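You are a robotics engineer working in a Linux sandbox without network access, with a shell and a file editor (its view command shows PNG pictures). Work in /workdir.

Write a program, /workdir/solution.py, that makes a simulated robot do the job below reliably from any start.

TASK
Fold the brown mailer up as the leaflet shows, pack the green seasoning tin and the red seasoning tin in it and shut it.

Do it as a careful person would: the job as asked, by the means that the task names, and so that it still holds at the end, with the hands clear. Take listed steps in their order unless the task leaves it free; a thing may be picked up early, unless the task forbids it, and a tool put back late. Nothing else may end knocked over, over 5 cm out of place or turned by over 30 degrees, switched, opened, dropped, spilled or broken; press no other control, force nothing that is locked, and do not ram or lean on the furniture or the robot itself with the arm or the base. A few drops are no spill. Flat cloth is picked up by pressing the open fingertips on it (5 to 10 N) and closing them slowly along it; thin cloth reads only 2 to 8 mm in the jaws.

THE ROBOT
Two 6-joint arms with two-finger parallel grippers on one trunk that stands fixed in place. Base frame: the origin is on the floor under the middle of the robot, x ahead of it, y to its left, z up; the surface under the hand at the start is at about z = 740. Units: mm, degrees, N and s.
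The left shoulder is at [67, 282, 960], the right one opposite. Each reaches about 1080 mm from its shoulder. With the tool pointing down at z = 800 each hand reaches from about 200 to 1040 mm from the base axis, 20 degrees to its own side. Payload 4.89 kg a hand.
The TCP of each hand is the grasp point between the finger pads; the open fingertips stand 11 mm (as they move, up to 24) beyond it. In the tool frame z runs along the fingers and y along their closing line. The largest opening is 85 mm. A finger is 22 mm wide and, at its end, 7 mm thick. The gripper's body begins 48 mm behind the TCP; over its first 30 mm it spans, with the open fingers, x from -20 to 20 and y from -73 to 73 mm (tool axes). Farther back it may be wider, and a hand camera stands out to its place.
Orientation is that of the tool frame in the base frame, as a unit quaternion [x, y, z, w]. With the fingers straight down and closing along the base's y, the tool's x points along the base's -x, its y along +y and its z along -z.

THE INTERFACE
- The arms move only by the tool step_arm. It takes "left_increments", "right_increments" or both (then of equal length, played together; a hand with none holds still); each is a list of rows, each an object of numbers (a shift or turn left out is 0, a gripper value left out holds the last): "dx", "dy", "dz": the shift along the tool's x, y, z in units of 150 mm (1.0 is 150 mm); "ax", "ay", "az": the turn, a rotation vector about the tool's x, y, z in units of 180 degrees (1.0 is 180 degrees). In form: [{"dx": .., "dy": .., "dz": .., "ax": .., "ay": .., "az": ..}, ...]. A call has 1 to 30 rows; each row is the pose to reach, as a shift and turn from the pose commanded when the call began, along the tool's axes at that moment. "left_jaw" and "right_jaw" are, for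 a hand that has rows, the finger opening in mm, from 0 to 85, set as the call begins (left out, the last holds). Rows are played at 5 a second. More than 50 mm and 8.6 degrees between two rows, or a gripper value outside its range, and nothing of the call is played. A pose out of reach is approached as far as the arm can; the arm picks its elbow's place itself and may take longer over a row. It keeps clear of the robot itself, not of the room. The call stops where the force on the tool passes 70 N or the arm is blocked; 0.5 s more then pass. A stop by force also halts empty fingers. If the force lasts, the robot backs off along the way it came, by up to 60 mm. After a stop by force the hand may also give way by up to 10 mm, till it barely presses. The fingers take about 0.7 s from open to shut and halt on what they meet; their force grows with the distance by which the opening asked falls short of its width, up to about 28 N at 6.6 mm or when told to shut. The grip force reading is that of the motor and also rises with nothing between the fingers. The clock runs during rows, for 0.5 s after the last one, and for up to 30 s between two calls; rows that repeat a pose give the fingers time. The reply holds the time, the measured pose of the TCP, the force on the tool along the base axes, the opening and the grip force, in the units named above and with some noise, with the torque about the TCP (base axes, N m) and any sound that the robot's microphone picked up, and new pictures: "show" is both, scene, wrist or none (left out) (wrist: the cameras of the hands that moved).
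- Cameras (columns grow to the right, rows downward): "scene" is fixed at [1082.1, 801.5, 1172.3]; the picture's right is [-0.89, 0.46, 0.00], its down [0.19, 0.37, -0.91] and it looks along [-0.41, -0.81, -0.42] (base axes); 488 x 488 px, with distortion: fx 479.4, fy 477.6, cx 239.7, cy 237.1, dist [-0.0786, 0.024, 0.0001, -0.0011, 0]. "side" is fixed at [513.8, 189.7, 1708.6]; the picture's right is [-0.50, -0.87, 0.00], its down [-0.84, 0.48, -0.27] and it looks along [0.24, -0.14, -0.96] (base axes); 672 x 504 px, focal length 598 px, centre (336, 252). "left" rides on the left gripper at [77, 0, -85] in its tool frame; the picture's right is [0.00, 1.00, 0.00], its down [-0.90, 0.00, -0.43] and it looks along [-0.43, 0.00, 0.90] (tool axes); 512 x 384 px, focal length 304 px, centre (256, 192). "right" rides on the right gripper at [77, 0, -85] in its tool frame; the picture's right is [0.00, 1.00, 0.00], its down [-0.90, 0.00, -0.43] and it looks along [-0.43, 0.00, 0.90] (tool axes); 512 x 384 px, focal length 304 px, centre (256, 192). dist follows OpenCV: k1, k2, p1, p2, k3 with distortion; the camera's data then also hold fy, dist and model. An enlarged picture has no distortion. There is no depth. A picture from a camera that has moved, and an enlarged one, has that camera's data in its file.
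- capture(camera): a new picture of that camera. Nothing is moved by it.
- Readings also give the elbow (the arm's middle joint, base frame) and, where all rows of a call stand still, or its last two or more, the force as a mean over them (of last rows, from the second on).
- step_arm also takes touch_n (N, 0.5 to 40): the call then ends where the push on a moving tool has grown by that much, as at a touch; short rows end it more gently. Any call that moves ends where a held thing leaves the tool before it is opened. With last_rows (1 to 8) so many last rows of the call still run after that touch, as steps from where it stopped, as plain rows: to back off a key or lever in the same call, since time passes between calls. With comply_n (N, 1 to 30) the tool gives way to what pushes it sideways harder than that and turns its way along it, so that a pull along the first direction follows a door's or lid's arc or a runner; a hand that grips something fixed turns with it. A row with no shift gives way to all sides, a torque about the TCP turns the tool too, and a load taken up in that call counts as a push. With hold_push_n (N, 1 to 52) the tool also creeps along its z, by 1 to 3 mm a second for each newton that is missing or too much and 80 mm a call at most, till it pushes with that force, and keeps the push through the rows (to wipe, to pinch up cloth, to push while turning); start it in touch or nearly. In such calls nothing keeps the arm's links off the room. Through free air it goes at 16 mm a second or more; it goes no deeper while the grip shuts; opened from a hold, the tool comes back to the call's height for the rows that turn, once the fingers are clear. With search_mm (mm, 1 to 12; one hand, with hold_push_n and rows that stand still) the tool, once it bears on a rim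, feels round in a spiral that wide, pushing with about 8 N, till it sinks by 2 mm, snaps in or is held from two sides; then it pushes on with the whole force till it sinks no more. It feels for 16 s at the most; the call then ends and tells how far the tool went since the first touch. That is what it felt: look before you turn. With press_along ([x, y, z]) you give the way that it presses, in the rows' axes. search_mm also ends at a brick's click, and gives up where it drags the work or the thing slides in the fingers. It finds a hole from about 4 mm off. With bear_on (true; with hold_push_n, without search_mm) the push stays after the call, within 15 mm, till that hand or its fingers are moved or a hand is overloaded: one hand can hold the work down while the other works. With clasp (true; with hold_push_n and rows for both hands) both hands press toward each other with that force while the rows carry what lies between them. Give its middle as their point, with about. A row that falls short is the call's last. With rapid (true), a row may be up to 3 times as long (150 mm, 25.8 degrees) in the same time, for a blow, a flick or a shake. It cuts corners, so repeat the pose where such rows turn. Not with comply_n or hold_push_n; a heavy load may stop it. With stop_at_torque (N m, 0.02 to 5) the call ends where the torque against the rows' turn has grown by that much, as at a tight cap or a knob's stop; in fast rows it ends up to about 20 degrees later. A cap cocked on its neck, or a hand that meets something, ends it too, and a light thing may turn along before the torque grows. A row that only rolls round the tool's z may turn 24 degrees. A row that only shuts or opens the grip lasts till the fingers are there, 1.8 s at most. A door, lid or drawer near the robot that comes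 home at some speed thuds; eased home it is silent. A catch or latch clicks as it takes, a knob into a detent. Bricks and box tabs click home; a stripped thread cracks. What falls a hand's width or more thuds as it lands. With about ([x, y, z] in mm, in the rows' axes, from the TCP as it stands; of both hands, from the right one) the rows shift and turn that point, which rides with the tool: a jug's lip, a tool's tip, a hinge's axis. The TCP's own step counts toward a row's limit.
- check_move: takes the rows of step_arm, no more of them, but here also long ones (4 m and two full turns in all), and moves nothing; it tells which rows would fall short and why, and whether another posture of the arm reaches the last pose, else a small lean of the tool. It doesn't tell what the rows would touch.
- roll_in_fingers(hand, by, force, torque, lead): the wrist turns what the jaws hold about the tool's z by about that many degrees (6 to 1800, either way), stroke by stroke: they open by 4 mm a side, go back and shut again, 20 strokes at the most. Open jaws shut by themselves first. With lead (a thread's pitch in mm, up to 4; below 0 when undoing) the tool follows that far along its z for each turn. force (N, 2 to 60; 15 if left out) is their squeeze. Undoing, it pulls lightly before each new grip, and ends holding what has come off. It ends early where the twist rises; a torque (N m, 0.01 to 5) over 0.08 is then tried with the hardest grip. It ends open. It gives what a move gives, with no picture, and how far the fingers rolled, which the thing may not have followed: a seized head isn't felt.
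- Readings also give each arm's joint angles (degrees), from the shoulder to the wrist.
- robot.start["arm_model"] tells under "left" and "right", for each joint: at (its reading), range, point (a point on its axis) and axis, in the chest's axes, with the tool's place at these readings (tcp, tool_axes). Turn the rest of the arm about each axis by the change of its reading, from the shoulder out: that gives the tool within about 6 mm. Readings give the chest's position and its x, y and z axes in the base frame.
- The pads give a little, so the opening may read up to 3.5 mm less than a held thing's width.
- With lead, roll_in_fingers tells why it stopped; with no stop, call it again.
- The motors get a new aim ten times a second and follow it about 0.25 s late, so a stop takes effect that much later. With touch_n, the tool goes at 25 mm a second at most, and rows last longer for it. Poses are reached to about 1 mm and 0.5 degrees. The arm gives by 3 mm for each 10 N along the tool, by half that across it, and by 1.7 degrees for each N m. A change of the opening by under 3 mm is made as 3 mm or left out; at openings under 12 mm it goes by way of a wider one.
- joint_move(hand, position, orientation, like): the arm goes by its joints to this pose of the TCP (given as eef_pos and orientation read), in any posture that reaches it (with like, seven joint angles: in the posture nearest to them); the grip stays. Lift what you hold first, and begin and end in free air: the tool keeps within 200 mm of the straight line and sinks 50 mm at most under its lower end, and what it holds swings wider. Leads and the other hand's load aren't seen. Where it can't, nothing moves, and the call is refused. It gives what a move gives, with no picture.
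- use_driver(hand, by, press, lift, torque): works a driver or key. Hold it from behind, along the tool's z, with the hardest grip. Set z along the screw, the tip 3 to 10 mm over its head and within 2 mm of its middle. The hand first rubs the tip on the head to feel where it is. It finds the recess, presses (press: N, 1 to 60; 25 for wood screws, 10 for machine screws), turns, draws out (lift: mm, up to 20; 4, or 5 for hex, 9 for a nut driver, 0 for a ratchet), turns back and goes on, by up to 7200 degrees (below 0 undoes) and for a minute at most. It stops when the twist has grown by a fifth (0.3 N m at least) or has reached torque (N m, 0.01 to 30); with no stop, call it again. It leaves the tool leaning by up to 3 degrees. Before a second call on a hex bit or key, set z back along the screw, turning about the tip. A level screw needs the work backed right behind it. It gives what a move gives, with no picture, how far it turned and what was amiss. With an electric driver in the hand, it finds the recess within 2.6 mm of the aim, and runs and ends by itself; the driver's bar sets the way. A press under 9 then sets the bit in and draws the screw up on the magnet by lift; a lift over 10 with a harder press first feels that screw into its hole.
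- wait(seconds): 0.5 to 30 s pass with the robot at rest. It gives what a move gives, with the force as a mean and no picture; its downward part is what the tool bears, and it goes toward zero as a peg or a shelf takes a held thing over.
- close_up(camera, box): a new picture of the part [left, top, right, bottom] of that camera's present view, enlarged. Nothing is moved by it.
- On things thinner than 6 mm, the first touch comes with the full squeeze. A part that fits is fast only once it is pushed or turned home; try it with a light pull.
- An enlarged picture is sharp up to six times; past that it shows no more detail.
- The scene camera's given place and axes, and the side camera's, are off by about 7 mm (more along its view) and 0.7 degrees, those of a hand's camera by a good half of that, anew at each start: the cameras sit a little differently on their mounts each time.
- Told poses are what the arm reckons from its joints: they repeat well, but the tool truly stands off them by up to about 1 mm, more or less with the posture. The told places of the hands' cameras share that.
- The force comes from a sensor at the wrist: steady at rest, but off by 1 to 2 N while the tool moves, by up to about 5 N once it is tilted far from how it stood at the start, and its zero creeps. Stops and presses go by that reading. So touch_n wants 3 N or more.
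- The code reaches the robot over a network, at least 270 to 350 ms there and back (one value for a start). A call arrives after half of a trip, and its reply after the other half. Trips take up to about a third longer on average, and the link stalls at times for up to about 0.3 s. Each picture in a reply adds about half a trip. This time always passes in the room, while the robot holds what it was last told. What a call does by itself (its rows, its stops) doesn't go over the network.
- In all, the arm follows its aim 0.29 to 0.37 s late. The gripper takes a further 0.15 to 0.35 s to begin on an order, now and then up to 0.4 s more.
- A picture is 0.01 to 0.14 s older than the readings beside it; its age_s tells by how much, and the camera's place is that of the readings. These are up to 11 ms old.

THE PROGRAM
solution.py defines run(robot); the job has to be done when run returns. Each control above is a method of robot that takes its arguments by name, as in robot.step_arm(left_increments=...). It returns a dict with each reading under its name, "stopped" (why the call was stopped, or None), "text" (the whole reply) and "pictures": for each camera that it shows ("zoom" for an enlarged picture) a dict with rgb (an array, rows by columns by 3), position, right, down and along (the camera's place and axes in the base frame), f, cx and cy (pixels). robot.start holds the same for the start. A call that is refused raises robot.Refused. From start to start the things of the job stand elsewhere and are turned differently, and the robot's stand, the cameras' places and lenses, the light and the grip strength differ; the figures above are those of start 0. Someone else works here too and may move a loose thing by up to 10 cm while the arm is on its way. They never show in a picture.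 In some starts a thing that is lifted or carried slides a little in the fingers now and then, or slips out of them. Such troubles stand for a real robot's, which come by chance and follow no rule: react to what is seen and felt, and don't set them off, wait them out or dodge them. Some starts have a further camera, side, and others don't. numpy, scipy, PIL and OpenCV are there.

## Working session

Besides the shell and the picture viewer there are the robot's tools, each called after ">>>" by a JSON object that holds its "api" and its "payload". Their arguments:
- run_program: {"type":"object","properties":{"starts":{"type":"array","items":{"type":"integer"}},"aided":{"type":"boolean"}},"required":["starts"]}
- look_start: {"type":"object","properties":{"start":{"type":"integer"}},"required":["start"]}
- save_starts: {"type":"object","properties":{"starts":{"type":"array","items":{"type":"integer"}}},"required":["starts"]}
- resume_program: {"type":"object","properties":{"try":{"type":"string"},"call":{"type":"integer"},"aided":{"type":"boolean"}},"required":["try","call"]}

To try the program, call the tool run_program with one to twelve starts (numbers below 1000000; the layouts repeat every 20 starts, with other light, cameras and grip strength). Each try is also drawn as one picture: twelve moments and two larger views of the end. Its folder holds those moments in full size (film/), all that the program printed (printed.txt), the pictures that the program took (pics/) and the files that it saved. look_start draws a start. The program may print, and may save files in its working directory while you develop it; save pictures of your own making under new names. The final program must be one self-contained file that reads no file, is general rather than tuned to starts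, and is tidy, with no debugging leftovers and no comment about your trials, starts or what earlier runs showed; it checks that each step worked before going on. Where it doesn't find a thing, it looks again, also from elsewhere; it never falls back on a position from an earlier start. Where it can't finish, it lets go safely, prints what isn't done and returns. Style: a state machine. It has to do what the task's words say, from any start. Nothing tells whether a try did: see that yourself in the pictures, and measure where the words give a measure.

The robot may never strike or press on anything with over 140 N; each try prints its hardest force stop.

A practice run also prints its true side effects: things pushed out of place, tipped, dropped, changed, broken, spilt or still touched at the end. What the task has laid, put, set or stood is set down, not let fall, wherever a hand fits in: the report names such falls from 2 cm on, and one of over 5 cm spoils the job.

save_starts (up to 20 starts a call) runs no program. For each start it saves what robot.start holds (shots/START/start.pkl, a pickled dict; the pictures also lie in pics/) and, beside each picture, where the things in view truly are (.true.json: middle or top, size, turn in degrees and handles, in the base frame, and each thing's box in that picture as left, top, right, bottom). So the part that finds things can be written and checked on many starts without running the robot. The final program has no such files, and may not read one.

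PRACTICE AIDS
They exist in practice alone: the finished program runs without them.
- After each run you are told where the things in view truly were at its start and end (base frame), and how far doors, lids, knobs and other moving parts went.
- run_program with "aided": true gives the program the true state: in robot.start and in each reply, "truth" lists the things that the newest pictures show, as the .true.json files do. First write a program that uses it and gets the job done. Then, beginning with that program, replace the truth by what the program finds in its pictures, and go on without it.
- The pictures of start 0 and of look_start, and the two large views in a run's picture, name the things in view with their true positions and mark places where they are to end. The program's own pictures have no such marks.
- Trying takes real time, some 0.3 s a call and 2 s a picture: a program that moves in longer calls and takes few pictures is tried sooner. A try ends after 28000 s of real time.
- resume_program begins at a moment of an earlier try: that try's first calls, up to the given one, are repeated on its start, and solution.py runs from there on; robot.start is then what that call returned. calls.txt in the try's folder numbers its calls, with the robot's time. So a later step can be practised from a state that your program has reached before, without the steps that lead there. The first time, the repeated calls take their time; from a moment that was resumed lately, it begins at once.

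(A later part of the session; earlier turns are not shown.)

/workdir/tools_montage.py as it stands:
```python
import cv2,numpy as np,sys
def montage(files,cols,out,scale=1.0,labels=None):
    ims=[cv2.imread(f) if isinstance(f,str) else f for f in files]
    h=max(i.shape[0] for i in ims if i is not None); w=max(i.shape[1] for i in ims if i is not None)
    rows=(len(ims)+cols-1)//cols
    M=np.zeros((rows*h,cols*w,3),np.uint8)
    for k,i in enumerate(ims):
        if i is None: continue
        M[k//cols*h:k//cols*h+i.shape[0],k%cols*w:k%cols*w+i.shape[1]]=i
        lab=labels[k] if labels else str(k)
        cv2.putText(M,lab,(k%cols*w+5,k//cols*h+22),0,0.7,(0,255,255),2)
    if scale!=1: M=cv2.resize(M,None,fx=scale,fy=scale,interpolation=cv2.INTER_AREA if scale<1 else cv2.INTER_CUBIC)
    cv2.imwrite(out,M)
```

View /workdir/tmp/side.png

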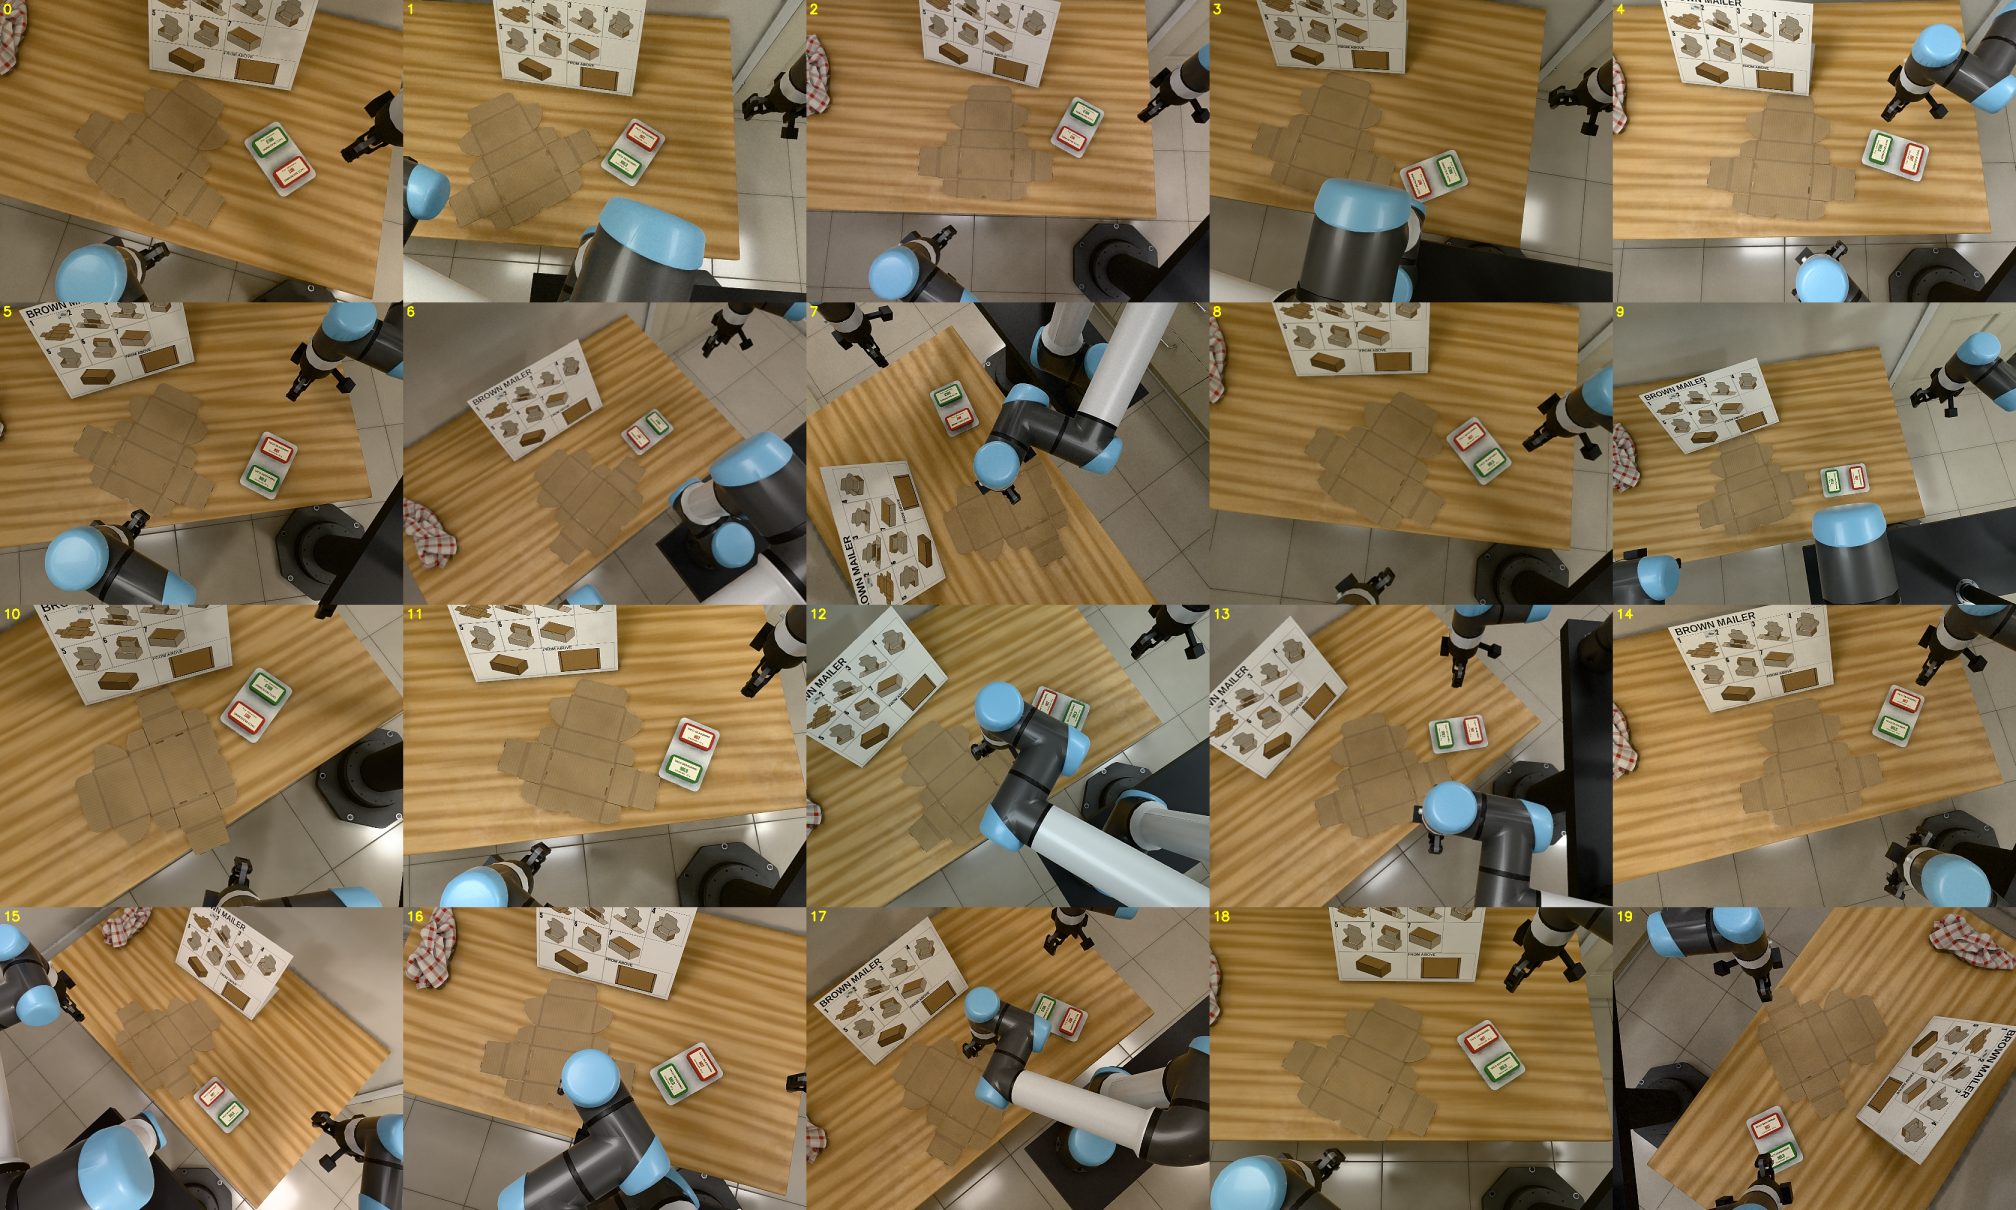

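View /workdir/tmp/scene.png

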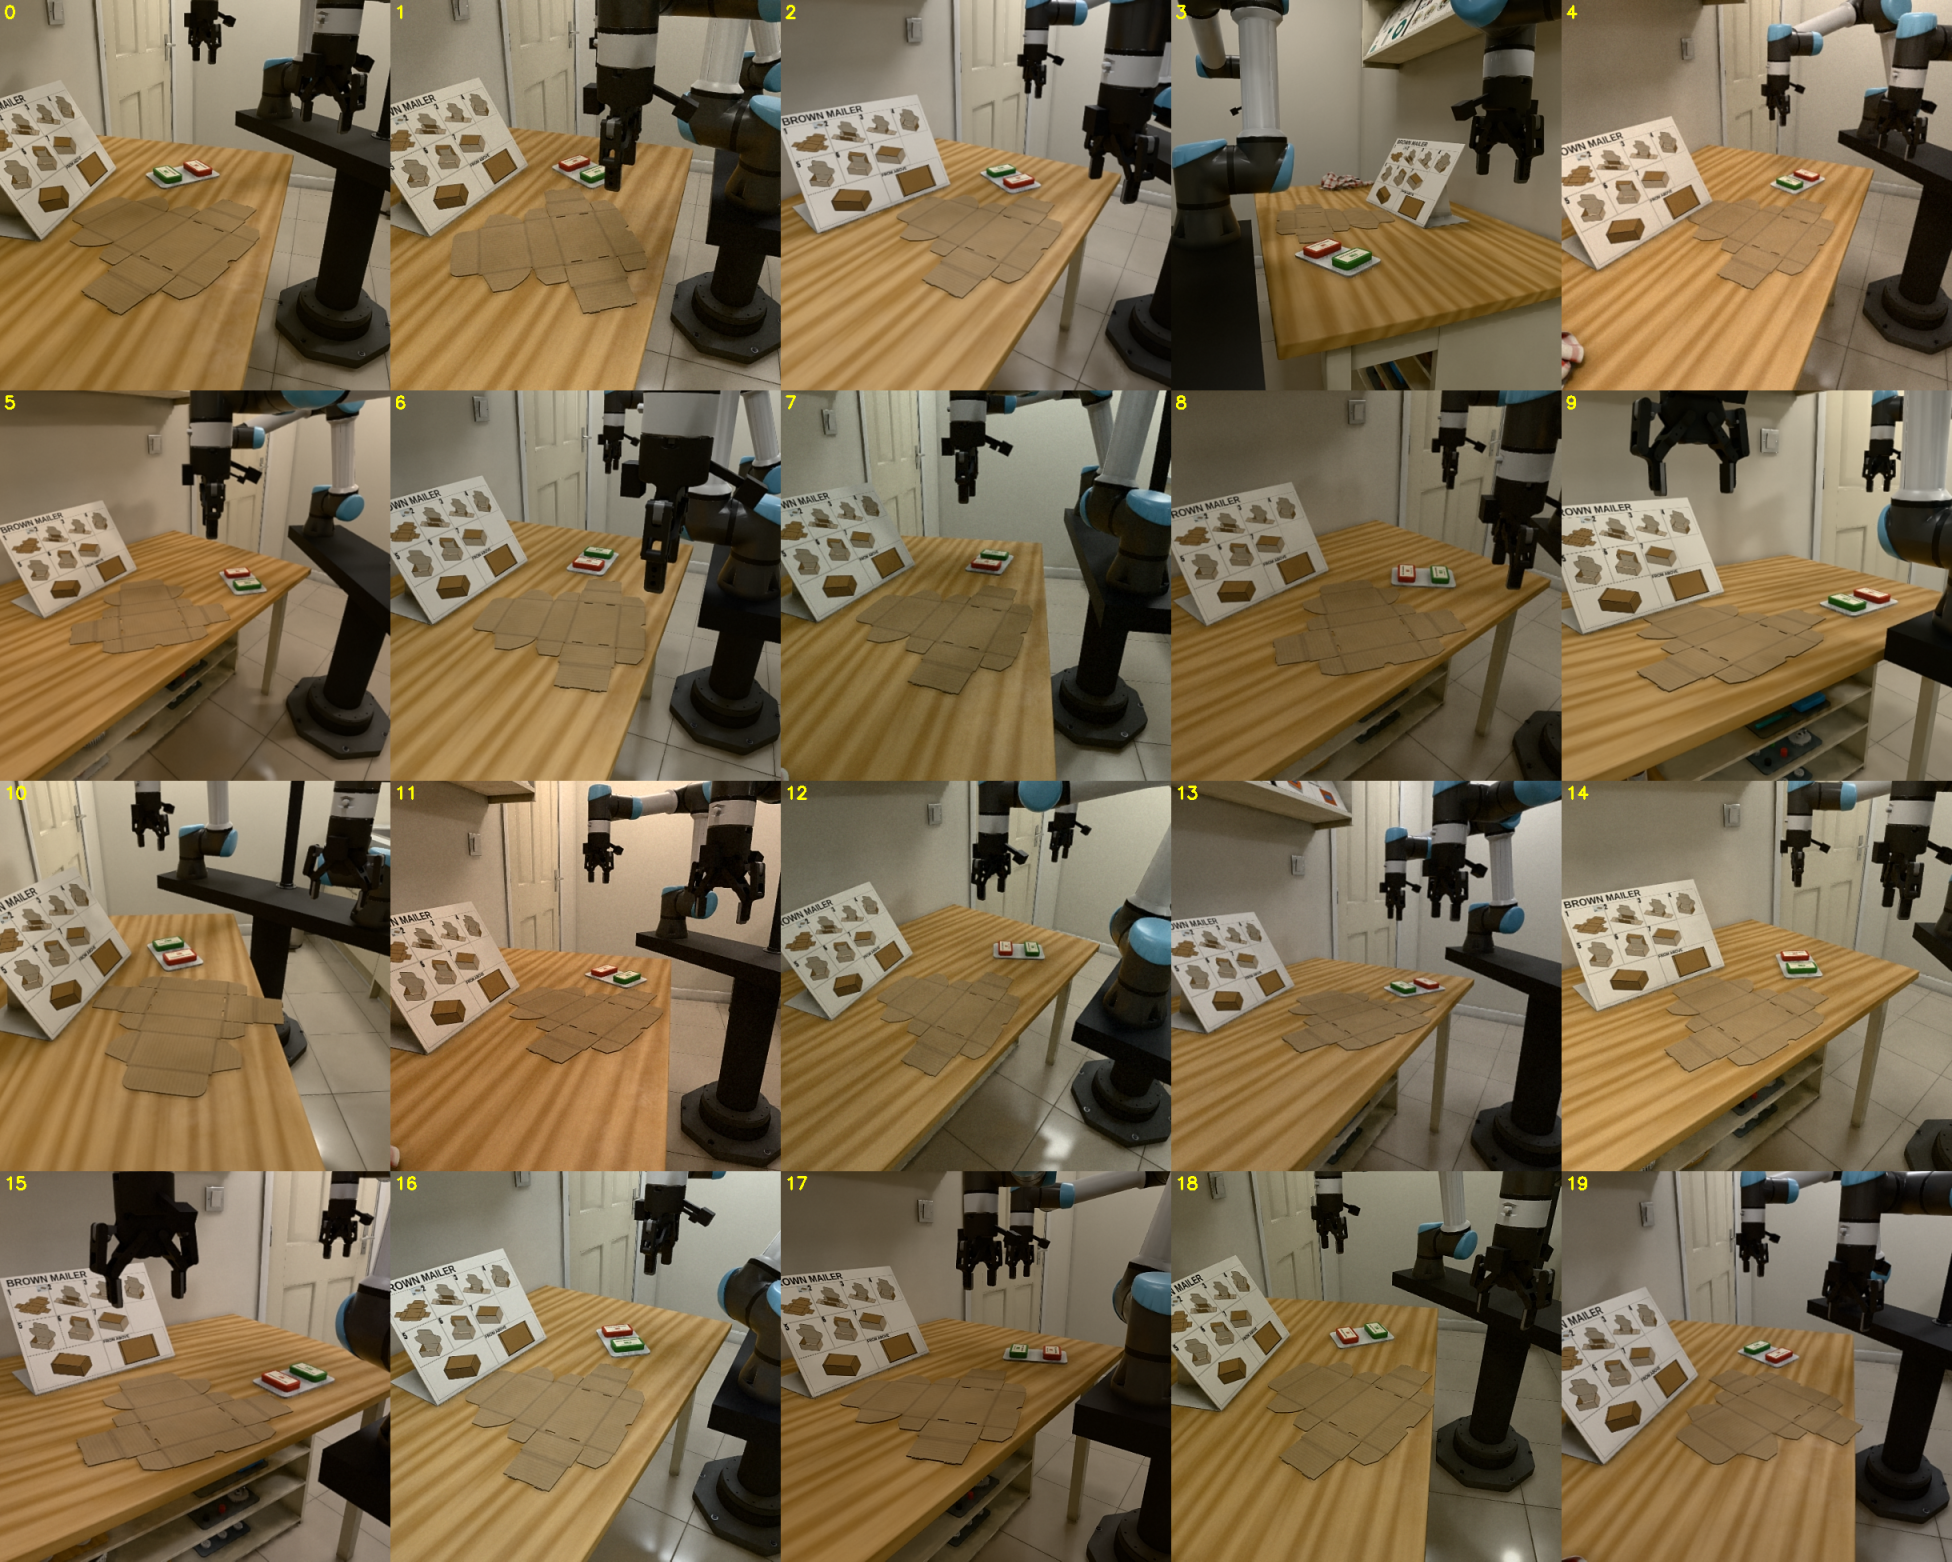

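View /workdir/tmp/s0.png

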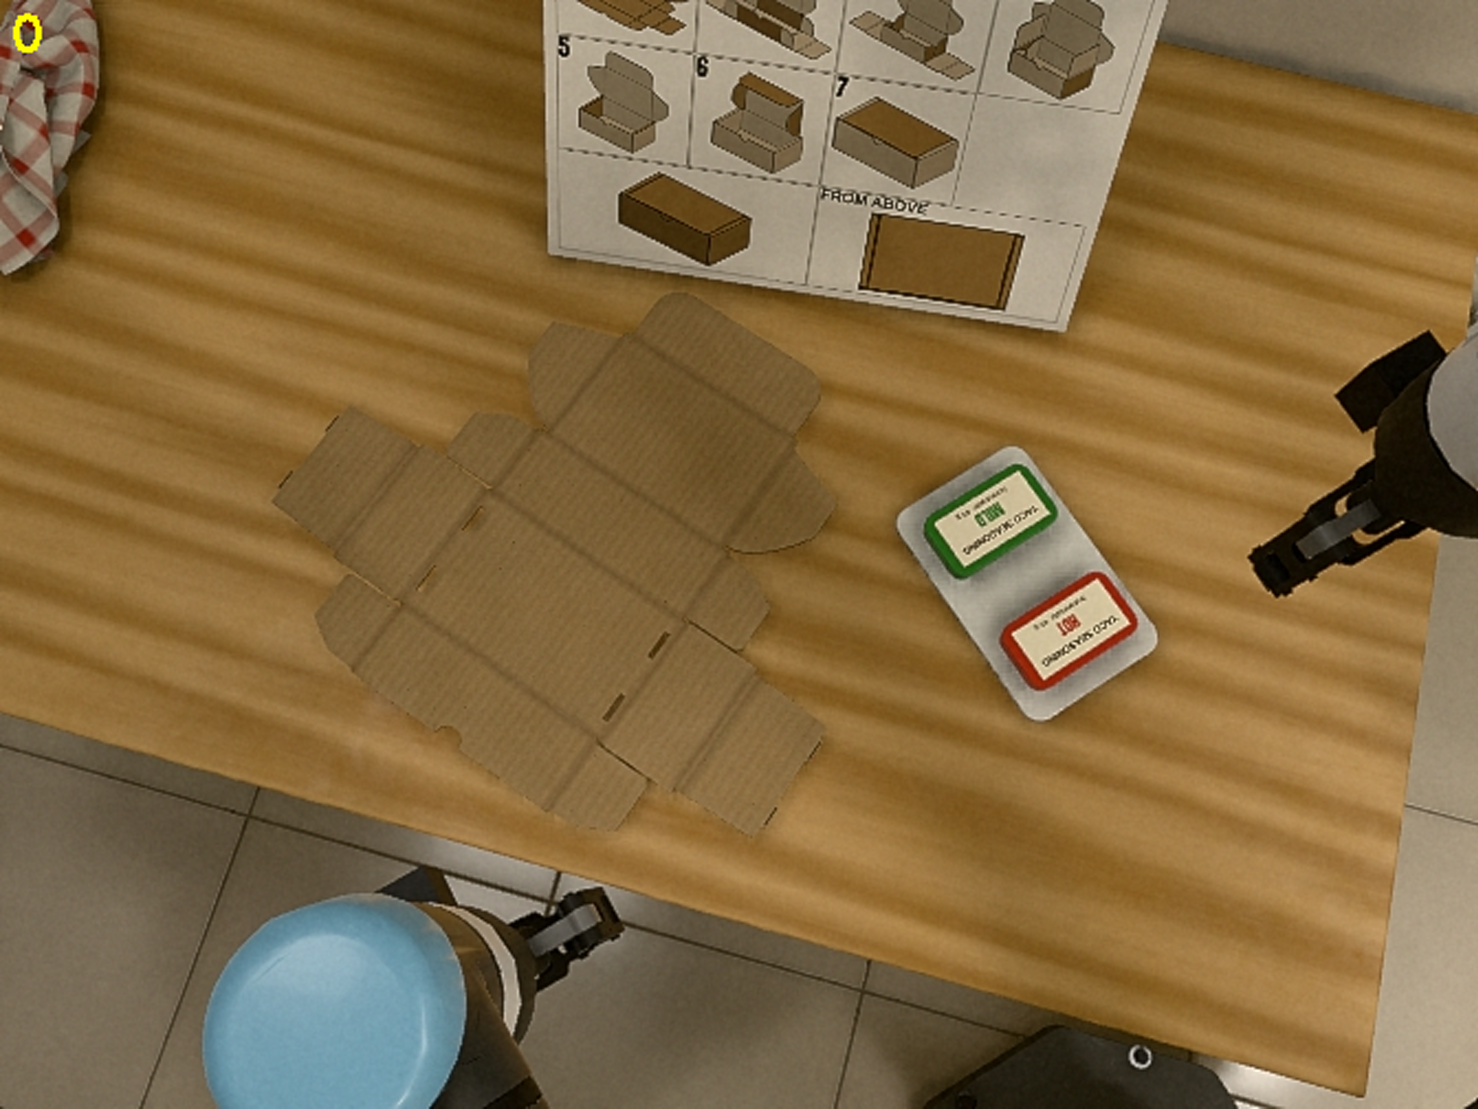

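```bash
cd /workdir; python3 -c "import mujoco; print(mujoco.__version__)"; python3 -m pip list 2>/dev/null | head -50; cat > tmp/tab.py <<'E'
import json,glob,pickle,numpy as np
for s in range(20):
    T={}
    tins=[]
    for f in glob.glob(f'shots/{s}/pics/*.true.json'):
        for t in json.load(open(f))['things']:
            if t['name']=='seasoning tin':
                if t['centre'] not in [x['centre'] for x in tins]: tins.append(t)
            else: T[t['name']]=t
    d=pickle.load(open(f'shots/{s}/start.pkl','rb'))
    m=T['brown mailer']
    print(s,m['centre'],m['size'],m['yaw'],'| tins',[(t['centre'],t['yaw'],t['size']) for t in tins],'|',d['left_eef_pos'],d['right_eef_pos'],list(d['pictures']), d['chest position'])
    if s==0: print(list(T))
    allnames=globals().setdefault('allnames',set()); allnames|=set(T)
print(allnames)
E
python3 tmp/tab.py
```

```text
3.10.0
0 [785.0, 201.0, 741.0] [186.0, 108.0, 3.0] -154.0 | tins [([675.0, -125.0, 756.0], 93.0, [94.0, 54.0, 18.0]), ([576.0, -129.0, 756.0], 93.0, [94.0, 54.0, 18.0])] | [552.4, 309.4, 997.3] [530.1, -183.0, 1061.8] ['scene', 'right', 'left', 'side'] [-0.0, 0.0, 959.9]
['brown mailer', 'brown mailer inside', 'brown mailer right front ear', 'brown mailer front wall', 'brown mailer right wall top', 'brown mailer right inner wall', 'brown mailer right outer wall', 'prep board', 'brown mailer right back ear', 'brown mailer left front ear', 'brown mailer back wall', 'brown mailer left outer wall', 'brown mailer right lid wing']
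1 [430.0, 621.0, 741.0] [186.0, 108.0, 3.0] -57.0 | tins [([484.0, 333.0, 756.0], -120.0, [94.0, 54.0, 18.0]), ([571.0, 284.0, 756.0], -120.0, [94.0, 54.0, 18.0])] | [307.8, 779.8, 994.3] [560.3, 2.7, 974.0] ['scene', 'right', 'left', 'side'] [-0.0, 0.1, 959.9]
2 [793.0, 154.0, 741.0] [186.0, 108.0, 3.0] -136.0 | tins [([683.0, -209.0, 756.0], 17.0, [94.0, 54.0, 18.0]), ([654.0, -113.0, 756.0], 17.0, [94.0, 54.0, 18.0])] | [692.6, 397.9, 975.7] [568.0, -258.9, 1002.0] ['scene', 'right', 'left', 'side'] [0.1, 0.2, 960.0]
3 [361.0, 694.0, 741.0] [186.0, 108.0, 3.0] -97.0 | tins [([381.0, 298.0, 756.0], 31.0, [94.0, 54.0, 18.0]), ([330.0, 384.0, 756.0], 31.0, [94.0, 54.0, 18.0])] | [206.4, 923.0, 1010.8] [559.2, 38.6, 989.0] ['scene', 'right', 'left', 'side'] [-0.1, 0.0, 959.9]
4 [801.0, 151.0, 741.0] [186.0, 108.0, 3.0] -141.0 | tins [([644.0, -126.0, 756.0], 115.0, [94.0, 54.0, 18.0]), ([553.0, -168.0, 756.0], 115.0, [94.0, 54.0, 18.0])] | [549.9, 247.1, 985.1] [675.1, -180.0, 973.0] ['scene', 'right', 'left', 'side'] [0.1, -0.1, 960.0]
5 [825.0, 225.0, 741.0] [186.0, 108.0, 3.0] -168.0 | tins [([507.0, 31.0, 756.0], -170.0, [94.0, 54.0, 18.0]), ([524.0, -67.0, 756.0], -170.0, [94.0, 54.0, 18.0])] | [677.6, 371.1, 1066.4] [585.7, -182.4, 982.9] ['scene', 'right', 'left', 'side'] [-0.1, -0.1, 960.1]
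6 [388.0, 637.0, 741.0] [186.0, 108.0, 3.0] -77.0 | tins [([518.0, 251.0, 756.0], 1.0, [94.0, 54.0, 18.0]), ([516.0, 351.0, 756.0], 1.0, [94.0, 54.0, 18.0])] | [208.0, 915.6, 1030.9] [560.6, 3.9, 992.6] ['scene', 'right', 'left', 'side'] [-0.0, -0.1, 959.9]
7 [451.0, 598.0, 741.0] [186.0, 108.0, 3.0] -100.0 | tins [([454.0, 136.0, 756.0], -10.0, [94.0, 54.0, 18.0]), ([471.0, 235.0, 756.0], -10.0, [94.0, 54.0, 18.0])] | [483.5, 511.4, 1022.2] [560.3, 18.7, 1013.8] ['scene', 'right', 'left', 'side'] [0.1, -0.1, 959.8]
8 [781.0, 228.0, 741.0] [186.0, 108.0, 3.0] -159.0 | tins [([590.0, -76.0, 756.0], -92.0, [94.0, 54.0, 18.0]), ([690.0, -79.0, 756.0], -92.0, [94.0, 54.0, 18.0])] | [554.6, 384.3, 992.0] [579.5, -149.1, 1022.3] ['scene', 'right', 'left', 'side'] [-0.1, 0.0, 959.9]
9 [380.0, 720.0, 741.0] [186.0, 108.0, 3.0] -81.0 | tins [([390.0, 391.0, 756.0], 178.0, [94.0, 54.0, 18.0]), ([387.0, 291.0, 756.0], 178.0, [94.0, 54.0, 18.0])] | [206.8, 923.3, 1065.3] [557.5, 56.3, 1030.1] ['scene', 'right', 'left', 'side'] [0.2, 0.1, 960.1]
10 [775.0, 242.0, 741.0] [186.0, 108.0, 3.0] -56.0 | tins [([594.0, -17.0, 756.0], -24.0, [94.0, 54.0, 18.0]), ([634.0, 74.0, 756.0], -24.0, [94.0, 54.0, 18.0])] | [606.8, 487.8, 1019.5] [545.2, -130.9, 1038.6] ['scene', 'right', 'left', 'side'] [-0.0, -0.0, 960.1]
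11 [760.0, 51.0, 741.0] [186.0, 108.0, 3.0] -156.0 | tins [([537.0, -138.0, 756.0], -166.0, [94.0, 54.0, 18.0]), ([562.0, -235.0, 756.0], -166.0, [94.0, 54.0, 18.0])] | [669.0, 291.8, 1028.4] [546.8, -308.9, 1063.5] ['scene', 'right', 'left', 'side'] [0.0, 0.0, 960.1]
12 [435.0, 636.0, 741.0] [186.0, 108.0, 3.0] -81.0 | tins [([473.0, 200.0, 756.0], -55.0, [94.0, 54.0, 18.0]), ([555.0, 256.0, 756.0], -55.0, [94.0, 54.0, 18.0])] | [468.1, 485.5, 1044.9] [472.0, 46.3, 1073.3] ['scene', 'right', 'left', 'side'] [0.0, 0.0, 960.1]
13 [755.0, 136.0, 741.0] [186.0, 108.0, 3.0] -156.0 | tins [([576.0, -77.0, 756.0], 104.0, [94.0, 54.0, 18.0]), ([479.0, -101.0, 756.0], 104.0, [94.0, 54.0, 18.0])] | [600.0, 232.1, 1024.5] [572.4, -189.9, 986.6] ['scene', 'right', 'left', 'side'] [0.0, 0.0, 960.0]
14 [800.0, 112.0, 741.0] [186.0, 108.0, 3.0] -136.0 | tins [([664.0, -176.0, 756.0], -173.0, [94.0, 54.0, 18.0]), ([677.0, -275.0, 756.0], -173.0, [94.0, 54.0, 18.0])] | [533.2, 172.7, 1043.3] [684.5, -270.9, 1011.0] ['scene', 'right', 'left', 'side'] [0.0, -0.1, 959.9]
15 [429.0, 623.0, 741.0] [186.0, 108.0, 3.0] -99.0 | tins [([454.0, 234.0, 756.0], -2.0, [94.0, 54.0, 18.0]), ([457.0, 334.0, 756.0], -2.0, [94.0, 54.0, 18.0])] | [305.7, 778.1, 1052.6] [560.5, 17.0, 1037.3] ['scene', 'right', 'left', 'side'] [0.0, 0.0, 960.1]
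16 [420.0, 658.0, 741.0] [186.0, 108.0, 3.0] -84.0 | tins [([465.0, 324.0, 756.0], -136.0, [94.0, 54.0, 18.0]), ([534.0, 252.0, 756.0], -136.0, [94.0, 54.0, 18.0])] | [328.2, 504.1, 1056.9] [471.8, 49.3, 990.1] ['scene', 'right', 'left', 'side'] [-0.0, -0.1, 959.8]
17 [394.0, 575.0, 741.0] [186.0, 108.0, 3.0] -68.0 | tins [([481.0, 201.0, 756.0], 116.0, [94.0, 54.0, 18.0]), ([391.0, 157.0, 756.0], 116.0, [94.0, 54.0, 18.0])] | [443.9, 463.3, 989.6] [554.4, 86.2, 976.5] ['scene', 'right', 'left', 'side'] [-0.0, -0.1, 960.0]
18 [801.0, 184.0, 741.0] [186.0, 108.0, 3.0] -161.0 | tins [([550.0, -139.0, 756.0], -103.0, [94.0, 54.0, 18.0]), ([647.0, -162.0, 756.0], -103.0, [94.0, 54.0, 18.0])] | [644.0, 381.5, 1010.4] [649.2, -227.8, 1024.6] ['scene', 'right', 'left', 'side'] [-0.0, 0.1, 960.0]
19 [755.0, 68.0, 741.0] [186.0, 108.0, 3.0] -74.0 | tins [([629.0, -246.0, 756.0], 16.0, [94.0, 54.0, 18.0]), ([602.0, -149.0, 756.0], 16.0, [94.0, 54.0, 18.0])] | [695.3, 228.1, 1001.3] [635.3, -261.8, 1021.1] ['scene', 'right', 'left', 'side'] [0.1, -0.2, 960.1]
{'brown mailer tuck flap', 'brown mailer right wall top', 'prep board', 'brown mailer left front ear', 'brown mailer front wall', 'brown mailer left back ear', 'brown mailer right front ear', 'mailer leaflet', 'brown mailer right outer wall', 'brown mailer back wall', 'brown mailer left outer wall', 'brown mailer left wall top', 'brown mailer', 'brown mailer inside', 'brown mailer left inner wall', 'brown mailer right inner wall', 'brown mailer right lid wing', 'brown mailer left lid wing', 'brown mailer lid', 'brown mailer right back ear'}
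```

```bash
cd /workdir; cat > tmp/tab2.py <<'E'
import json,glob,pickle,numpy as np
from collections import defaultdict
acc=defaultdict(lambda: defaultdict(list))
for s in range(20):
    T={}
    for f in glob.glob(f'shots/{s}/pics/*.true.json'):
        for t in json.load(open(f))['things']:
            T[t['name']]=t
    m=T['brown mailer']; a=np.radians(m['yaw']); R=np.array([[np.cos(a),-np.sin(a),0],[np.sin(a),np.cos(a),0],[0,0,1]])
    c=np.array(m['centre'])
    for n,t in T.items():
        if n.startswith('brown'):
            for k in ('centre','pivot','top'):
                if k in t: acc[n][k].append(R.T@(np.array(t[k])-c))
            if 'handles' in t: acc[n]['h'].append(R.T@(np.array(t['handles'][0])-c))
            if 'axis' in t: acc[n]['axis'].append(R.T@(np.array(t['axis'])))
            if 'shut_open' in t: acc[n]['so'].append(t['shut_open'])
            if 'size' in t: acc[n]['size'].append(t['size'])
    if 'mailer leaflet' in T: 
        l=T['mailer leaflet']; print(s,l, (R.T@(np.array(l.get('centre',l.get('top')))-c)).round())
for n in sorted(acc):
    print(n,len(acc[n].get('centre',[])),{k:(np.mean(v,0).round(1).tolist(),float(np.std(v,0).max().round(1))) for k,v in acc[n].items() if len(v)})
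E
python3 tmp/tab2.py
```

```text
10 {'name': 'mailer leaflet', 'centre': [931.0, -53.0, 873.0], 'size': [420.0, 193.0, 265.0], 'yaw': -152.0, 'tilt': 0, 'foot_top_z': [740.0, 1005.0], 'box': [0, 338, 17, 359]} [332. -36. 132.]
18 {'name': 'mailer leaflet', 'centre': [1006.0, -215.0, 873.0], 'size': [420.0, 193.0, 265.0], 'yaw': -135.0, 'tilt': 0, 'foot_top_z': [740.0, 1005.0], 'box': [0, 349, 23, 364]} [-64. 444. 132.]
brown mailer 20 {'centre': ([0.0, 0.0, 0.0], 0.0), 'size': ([186.0, 108.0, 3.0], 0.0)}
brown mailer back wall 15 {'centre': ([-0.1, 85.6, 0.0], 0.5), 'pivot': ([-0.0, 53.9, 0.0], 0.5), 'axis': ([1.0, 0.0, 0.0], 0.0), 'so': ([90.0, 0.0], 0.0)}
brown mailer front wall 20 {'centre': ([0.2, -85.2, 0.0], 0.6), 'pivot': ([0.1, -53.9, 0.0], 0.6), 'axis': ([-1.0, -0.0, 0.0], 0.0), 'so': ([90.0, 0.0], 0.0)}
brown mailer inside 0 {'top': ([0.0, 4.1, 2.0], 0.5), 'size': ([142.0, 81.0], 0.0)}
brown mailer left back ear 11 {'centre': ([-114.3, 83.8, 0.0], 0.4), 'pivot': ([-90.3, 85.9, 0.0], 0.5), 'h': ([-132.2, 79.8, 0.0], 0.5), 'axis': ([-0.0, 1.0, 0.0], 0.0), 'so': ([90.0, 0.0], 0.0)}
brown mailer left front ear 17 {'centre': ([-113.7, -84.0, 0.0], 0.7), 'pivot': ([-90.0, -86.3, 0.0], 0.6), 'h': ([-131.8, -80.2, 0.0], 0.7), 'axis': ([0.0, 1.0, 0.0], 0.0), 'so': ([90.0, 0.0], 0.0)}
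brown mailer left inner wall 9 {'centre': ([-194.4, -0.1, 0.0], 0.8), 'pivot': ([-163.2, -0.1, 0.0], 0.7), 'h': ([-217.4, -0.4, 0.0], 0.7), 'axis': ([-0.0, 1.0, 0.0], 0.0), 'so': ([90.0, 0.0], 0.0)}
brown mailer left lid wing 4 {'centre': ([-106.1, 169.5, 0.0], 0.3), 'pivot': ([-82.6, 167.6, 0.0], 0.5), 'h': ([-129.1, 180.0, 0.0], 0.4), 'axis': ([-0.0, 1.0, 0.0], 0.0), 'so': ([90.0, 0.0], 0.0)}
brown mailer left outer wall 17 {'centre': ([-125.0, -0.1, 0.0], 0.7), 'pivot': ([-93.3, -0.0, 0.0], 0.5), 'axis': ([-0.0, 1.0, 0.0], 0.0), 'so': ([90.0, 0.0], 0.0)}
brown mailer left wall top 9 {'centre': ([-160.0, -0.3, 0.0], 0.7), 'pivot': ([-156.3, -0.2, 0.0], 0.7), 'axis': ([-0.0, 1.0, 0.0], 0.0), 'so': ([90.0, 0.0], 0.0)}
brown mailer lid 10 {'centre': ([-0.5, 169.6, 0.0], 1.0), 'pivot': ([-0.1, 117.0, 0.0], 0.7), 'axis': ([1.0, 0.0, 0.0], 0.0), 'so': ([90.0, 0.0], 0.0)}
brown mailer right back ear 12 {'centre': ([113.8, 84.0, 0.0], 0.7), 'pivot': ([90.1, 86.2, 0.0], 0.6), 'h': ([131.9, 80.1, 0.0], 1.0), 'axis': ([-0.0, -1.0, 0.0], 0.0), 'so': ([90.0, 0.0], 0.0)}
brown mailer right front ear 18 {'centre': ([113.7, -84.1, 0.0], 0.8), 'pivot': ([89.9, -86.2, 0.0], 0.6), 'h': ([131.9, -80.3, 0.0], 0.8), 'axis': ([-0.0, -1.0, 0.0], 0.0), 'so': ([90.0, 0.0], 0.0)}
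brown mailer right inner wall 14 {'centre': ([194.1, -0.0, 0.0], 1.2), 'pivot': ([163.2, -0.0, 0.0], 1.1), 'h': ([217.3, -0.2, 0.0], 1.2), 'axis': ([-0.0, -1.0, 0.0], 0.0), 'so': ([90.0, 0.0], 0.0)}
brown mailer right lid wing 12 {'centre': ([105.4, 169.4, 0.0], 1.1), 'pivot': ([82.0, 167.7, 0.0], 1.2), 'h': ([128.2, 179.8, 0.0], 1.2), 'axis': ([-0.0, -1.0, 0.0], 0.0), 'so': ([90.0, 0.0], 0.0)}
brown mailer right outer wall 15 {'centre': ([125.0, -0.1, 0.0], 0.7), 'pivot': ([93.4, -0.0, 0.0], 0.6), 'axis': ([-0.0, -1.0, 0.0], 0.0), 'so': ([90.0, 0.0], 0.0)}
brown mailer right wall top 13 {'centre': ([160.0, -0.1, 0.0], 0.9), 'pivot': ([156.2, -0.3, 0.0], 0.9), 'axis': ([-0.0, -1.0, 0.0], 0.0), 'so': ([90.0, 0.0], 0.0)}
brown mailer tuck flap 6 {'centre': ([0.5, 249.7, 0.0], 1.2), 'pivot': ([0.4, 221.5, 0.0], 1.0), 'h': ([0.2, 269.5, 0.0], 1.4), 'axis': ([1.0, -0.0, 0.0], 0.0), 'so': ([90.0, 0.0], 0.0)}
```

```bash
cd /workdir; cat > solution.py <<'E'
import numpy as np, cv2
def save(n,p): cv2.imwrite(n,p['rgb'][:,:,::-1])
def run(robot):
    print(dir(robot))
    for t in robot.start.get('truth',[]): print(t)
    r=robot.close_up(camera='side',box=[130,150,290,270]); print(r['text'])
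    r=robot.close_up(camera='side',box=[130,230,290,350])
    r=robot.close_up(camera='side',box=[230,150,390,270])
    r=robot.close_up(camera='scene',box=[0,90,160,250])
    r=robot.close_up(camera='scene',box=[60,90,200,230])
    r=robot.close_up(camera='side',box=[190,0,450,180])
    r=robot.close_up(camera='side',box=[140,200,430,440])
E
```

```text
(no output)
```

>>> {"api": "run_program", "payload": {"starts": [14], "aided": true}}

```text
start 14: the program ran to its end; ended at 3 s after 7 calls; force stops 0; side effects: none; picture: runs/002_start14/film.png
truly, at the start (base frame, mm): brown mailer middle [800.0, 112.0, 741.0], turned -136.0 degrees; seasoning tin middle [664.0, -176.0, 756.0], turned -173.0 degrees; brown mailer inside top [803.0, 109.0, 743.0], turned -136.0 degrees; seasoning tin middle [677.0, -275.0, 756.0], turned -173.0 degrees; prep board middle [670.0, -225.0, 743.0], turned -173.0 degrees; brown mailer right front ear middle [660.0, 94.0, 741.0], turned to -0.0 degrees (shut 90.0, open 0.0); brown mailer right lid wing middle [841.0, -83.0, 741.0], turned to 0.0 degrees (shut 90.0, open 0.0); brown mailer front wall middle [741.0, 173.0, 741.0], turned to 0.0 degrees (shut 90.0, open 0.0); brown mailer right inner wall middle [660.0, -22.0, 741.0], turned to 0.0 degrees (shut 90.0, open 0.0); brown mailer right back ear middle [776.0, -28.0, 741.0], turned to 0.0 degrees (shut 90.0, open 0.0); brown mailer right wall top middle [685.0, 1.0, 741.0], turned to 0.0 degrees (shut 90.0, open 0.0); brown mailer right outer wall middle [710.0, 26.0, 741.0], turned to -0.0 degrees (shut 90.0, open 0.0); brown mailer left front ear middle [824.0, 251.0, 741.0], turned to -0.0 degrees (shut 90.0, open 0.0); brown mailer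 lid middle [917.0, -11.0, 741.0], turned to -0.0 degrees (shut 90.0, open 0.0); brown mailer tuck flap middle [973.0, -69.0, 741.0], turned to -0.0 degrees (shut 90.0, open 0.0)
truly, at the end (base frame, mm): brown mailer middle [800.0, 112.0, 741.0], turned -136.0 degrees; seasoning tin middle [664.0, -176.0, 756.0], turned -173.0 degrees; brown mailer inside top [803.0, 109.0, 743.0], turned -136.0 degrees; seasoning tin middle [677.0, -275.0, 756.0], turned -173.0 degrees; prep board middle [670.0, -225.0, 743.0], turned -173.0 degrees; brown mailer right front ear middle [660.0, 94.0, 741.0], turned to -0.0 degrees (shut 90.0, open 0.0); brown mailer right lid wing middle [841.0, -83.0, 741.0], turned to 0.0 degrees (shut 90.0, open 0.0); brown mailer front wall middle [741.0, 173.0, 741.0], turned to 0.0 degrees (shut 90.0, open 0.0); brown mailer right inner wall middle [660.0, -22.0, 741.0], turned to 0.0 degrees (shut 90.0, open 0.0); brown mailer right back ear middle [776.0, -28.0, 741.0], turned to 0.0 degrees (shut 90.0, open 0.0); brown mailer right wall top middle [685.0, 1.0, 741.0], turned to 0.0 degrees (shut 90.0, open 0.0); brown mailer right outer wall middle [710.0, 26.0, 741.0], turned to -0.0 degrees (shut 90.0, open 0.0); brown mailer left front ear middle [824.0, 251.0, 741.0], turned to -0.0 degrees (shut 90.0, open 0.0); brown mailer lid middle [917.0, -11.0, 741.0], turned to -0.0 degrees (shut 90.0, open 0.0); brown mailer tuck flap middle [973.0, -69.0, 741.0], turned to -0.0 degrees (shut 90.0, open 0.0)
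truly, parts that move: brown mailer right front ear turns from 90 (shut) to 0 (open) degrees: -0 at the start, -0 to -0 on the way, -0 at the end; brown mailer right lid wing turns from 90 (shut) to 0 (open) degrees: 0 at the start, 0 to 0 on the way, 0 at the end; brown mailer front wall turns from 90 (shut) to 0 (open) degrees: 0 at the start, 0 to 0 on the way, 0 at the end; brown mailer right inner wall turns from 90 (shut) to 0 (open) degrees: 0 at the start, 0 to 0 on the way, 0 at the end; brown mailer right back ear turns from 90 (shut) to 0 (open) degrees: 0 at the start, 0 to 0 on the way, 0 at the end; brown mailer right wall top turns from 90 (shut) to 0 (open) degrees: 0 at the start, 0 to 0 on the way, 0 at the end; brown mailer right outer wall turns from 90 (shut) to 0 (open) degrees: -0 at the start, -0 to -0 on the way, -0 at the end; brown mailer left front ear turns from 90 (shut) to 0 (open) degrees: -0 at the start, -0 to -0 on the way, -0 at the end
er inside', 'top': [803.0, 109.0, 743.0], 'size': [142.0, 81.0], 'yaw': -136.0}
{'name': 'seasoning tin', 'centre': [677.0, -275.0, 756.0], 'size': [94.0, 54.0, 18.0], 'yaw': -173.0, 'tilt': 0, 'foot_top_z': [747.0, 765.0]}
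{'name': 'prep board', 'centre': [670.0, -225.0, 743.0], 'size': [120.0, 190.0, 7.0], 'yaw': -173.0, 'tilt': 0, 'foot_top_z': [740.0, 747.0]}
{'name': 'brown mailer right front ear', 'centre': [660.0, 94.0, 741.0], 'handles': [[649.0, 79.0, 741.0]], 'moves': 'turns', 'axis': [-0.69, 0.72, 0.0], 'pivot': [676.0, 112.0, 741.0], 'now': -0.0, 'shut_open': [90.0, 0.0]}
{'name': 'brown mailer right lid wing', 'centre': [841.0, -83.0, 741.0], 'handles': [[832.0, -107.0, 741.0]], 'moves': 'turns', 'axis': [-0.69, 0.72, 0.0], 'pivot': [857.0, -66.0, 741.0], 'now': 0.0, 'shut_open': [90.0, 0.0]}
{'name': 'brown mailer front wall', 'centre': [741.0, 173.0, 741.0], 'moves': 'turns', 'axis': [0.72, 0.69, 0.0], 'pivot': [763.0, 151.0, 741.0], 'now': 0.0, 'shut_open': [90.0, 0.0]}
{'name': 'brown mailer right inner wall', 'centre': [660.0, -22.0, 741.0], 'handles': [[643.0, -38.0, 741.0]], 'moves': 'turns', 'axis': [-0.69, 0.72, 0.0], 'pivot': [682.0, -1.0, 741.0], 'now': 0.0, 'shut_open': [90.0, 0.0]}
{'name': 'brown mailer right back ear', 'centre': [776.0, -28.0, 741.0], 'handles': [[760.0, -37.0, 741.0]], 'moves': 'turns', 'axis': [-0.69, 0.72, 0.0], 'pivot': [795.0, -13.0, 741.0], 'now': 0.0, 'shut_open': [90.0, 0.0]}
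{'name': 'brown mailer right wall top', 'centre': [685.0, 1.0, 741.0], 'moves': 'turns', 'axis': [-0.69, 0.72, 0.0], 'pivot': [687.0, 4.0, 741.0], 'now': 0.0, 'shut_open': [90.0, 0.0]}
{'name': 'brown mailer right outer wall', 'centre': [710.0, 26.0, 741.0], 'moves': 'turns', 'axis': [-0.69, 0.72, 0.0], 'pivot': [733.0, 47.0, 741.0], 'now': -0.0, 'shut_open': [90.0, 0.0]}
{'name': 'brown mailer left front ear', 'centre': [824.0, 251.0, 741.0], 'handles': [[840.0, 261.0, 741.0]], 'moves': 'turns', 'axis': [0.69, -0.72, 0.0], 'pivot': [806.0, 236.0, 741.0], 'now': -0.0, 'shut_open': [90.0, 0.0]}
{'name': 'brown mailer lid', 'centre': [917.0, -11.0, 741.0], 'moves': 'turns', 'axis': [-0.72, -0.69, 0.0], 'pivot': [881.0, 27.0, 741.0], 'now': -0.0, 'shut_open': [90.0, 0.0]}
{'name': 'brown mailer tuck flap', 'centre': [973.0, -69.0, 741.0], 'handles': [[986.0, -83.0, 741.0]], 'moves': 'turns', 'axis': [-0.72, -0.69, 0.0], 'pivot': [953.0, -48.0, 741.0], 'now': -0.0, 'shut_open': [90.0, 0.0]}
4.20 times; it has an f, cx and cy of its own
```

```bash
cd /workdir; ls -R runs/002_start14; head -c 1500 runs/002_start14/printed.txt; cat runs/002_start14/calls.txt; python3 -c "
from tools_montage import *
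import glob
montage(sorted(glob.glob('runs/002_start14/pics/*zoom*.png')),3,'tmp/m.png',1.0)"
```

```text
runs/002_start14:
calls.txt
film
film.png
pics
printed.txt
solution.py

runs/002_start14/film:
00_0s.png
01_0s.png
02_0s.png
03_0s.png
04_0s.png
05_0s.png
06_3s.png
07_3s.png
08_3s.png
09_3s.png
10_3s.png
11_3s.png

runs/002_start14/pics:
000_left.json
000_left.png
000_right.json
000_right.png
000_scene.json
000_scene.png
000_side.json
000_side.png
001_zoom.json
001_zoom.png
002_zoom.json
002_zoom.png
003_zoom.json
003_zoom.png
004_zoom.json
004_zoom.png
005_zoom.json
005_zoom.png
006_zoom.json
006_zoom.png
007_zoom.json
007_zoom.png
['Refused', '__class__', '__copy__', '__deepcopy__', '__delattr__', '__dict__', '__dir__', '__doc__', '__eq__', '__firstlineno__', '__format__', '__ge__', '__getattr__', '__getattribute__', '__getstate__', '__gt__', '__hash__', '__init__', '__init_subclass__', '__le__', '__lt__', '__module__', '__ne__', '__new__', '__reduce__', '__reduce_ex__', '__repr__', '__setattr__', '__sizeof__', '__static_attributes__', '__str__', '__subclasshook__', '__weakref__', '_answer', '_n', 'start']
{'name': 'brown mailer', 'centre': [800.0, 112.0, 741.0], 'size': [186.0, 108.0, 3.0], 'yaw': -136.0, 'tilt': 0, 'foot_top_z': [740.0, 743.0]}
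{'name': 'seasoning tin', 'centre': [664.0, -176.0, 756.0], 'size': [94.0, 54.0, 18.0], 'yaw': -173.0, 'tilt': 0, 'foot_top_z': [747.0, 765.0]}
{'name': 'brown mailer inside', 'top': [803.0, 109.0, 743.0], 'size': [142.0, 81.0], 'yaw': -136.0}
{'name': 'seasoning tin', 'centre': [677.0, -275.0, 756.0], 'size': [94.0, 54.0, 18.0], 'yaw': -173.0, 'tilt': 0, 'foot_top_z': [747.0, 765.0]}
{'name': 'prep board', 'centre': [670.0, -225.0, 743.0], 'size': [120.0, 190.0, 7.0], 'yaw': -173.0, 'tilt': 0, 'foot_top_z': [740.0, 747.0]}
{'name': 'brown mailer right front ear', 'centre': [660.0, 94.0, 741.0], 'handles': [[649.0, 79.0, 741.0]], 'moves': 'turns', 'axis': [-0.69, 0.72, 0.0], 'pivot': [676.0, 112.0, 741.0], 'now': -0.0, 'shut_open': [90.0, 0.0]}
{'name': 'brown mailer right lid wing', 'centre': [841.0, -83.0, 741.0], 'handles': [[832.0, -107.0, 741.0]], 'moves'1 0.2 s close_up
2 0.7 s close_up
3 1.2 s close_up
4 1.6 s close_up
5 2.1 s close_up
6 2.5 s close_up
7 3.0 s close_up
```

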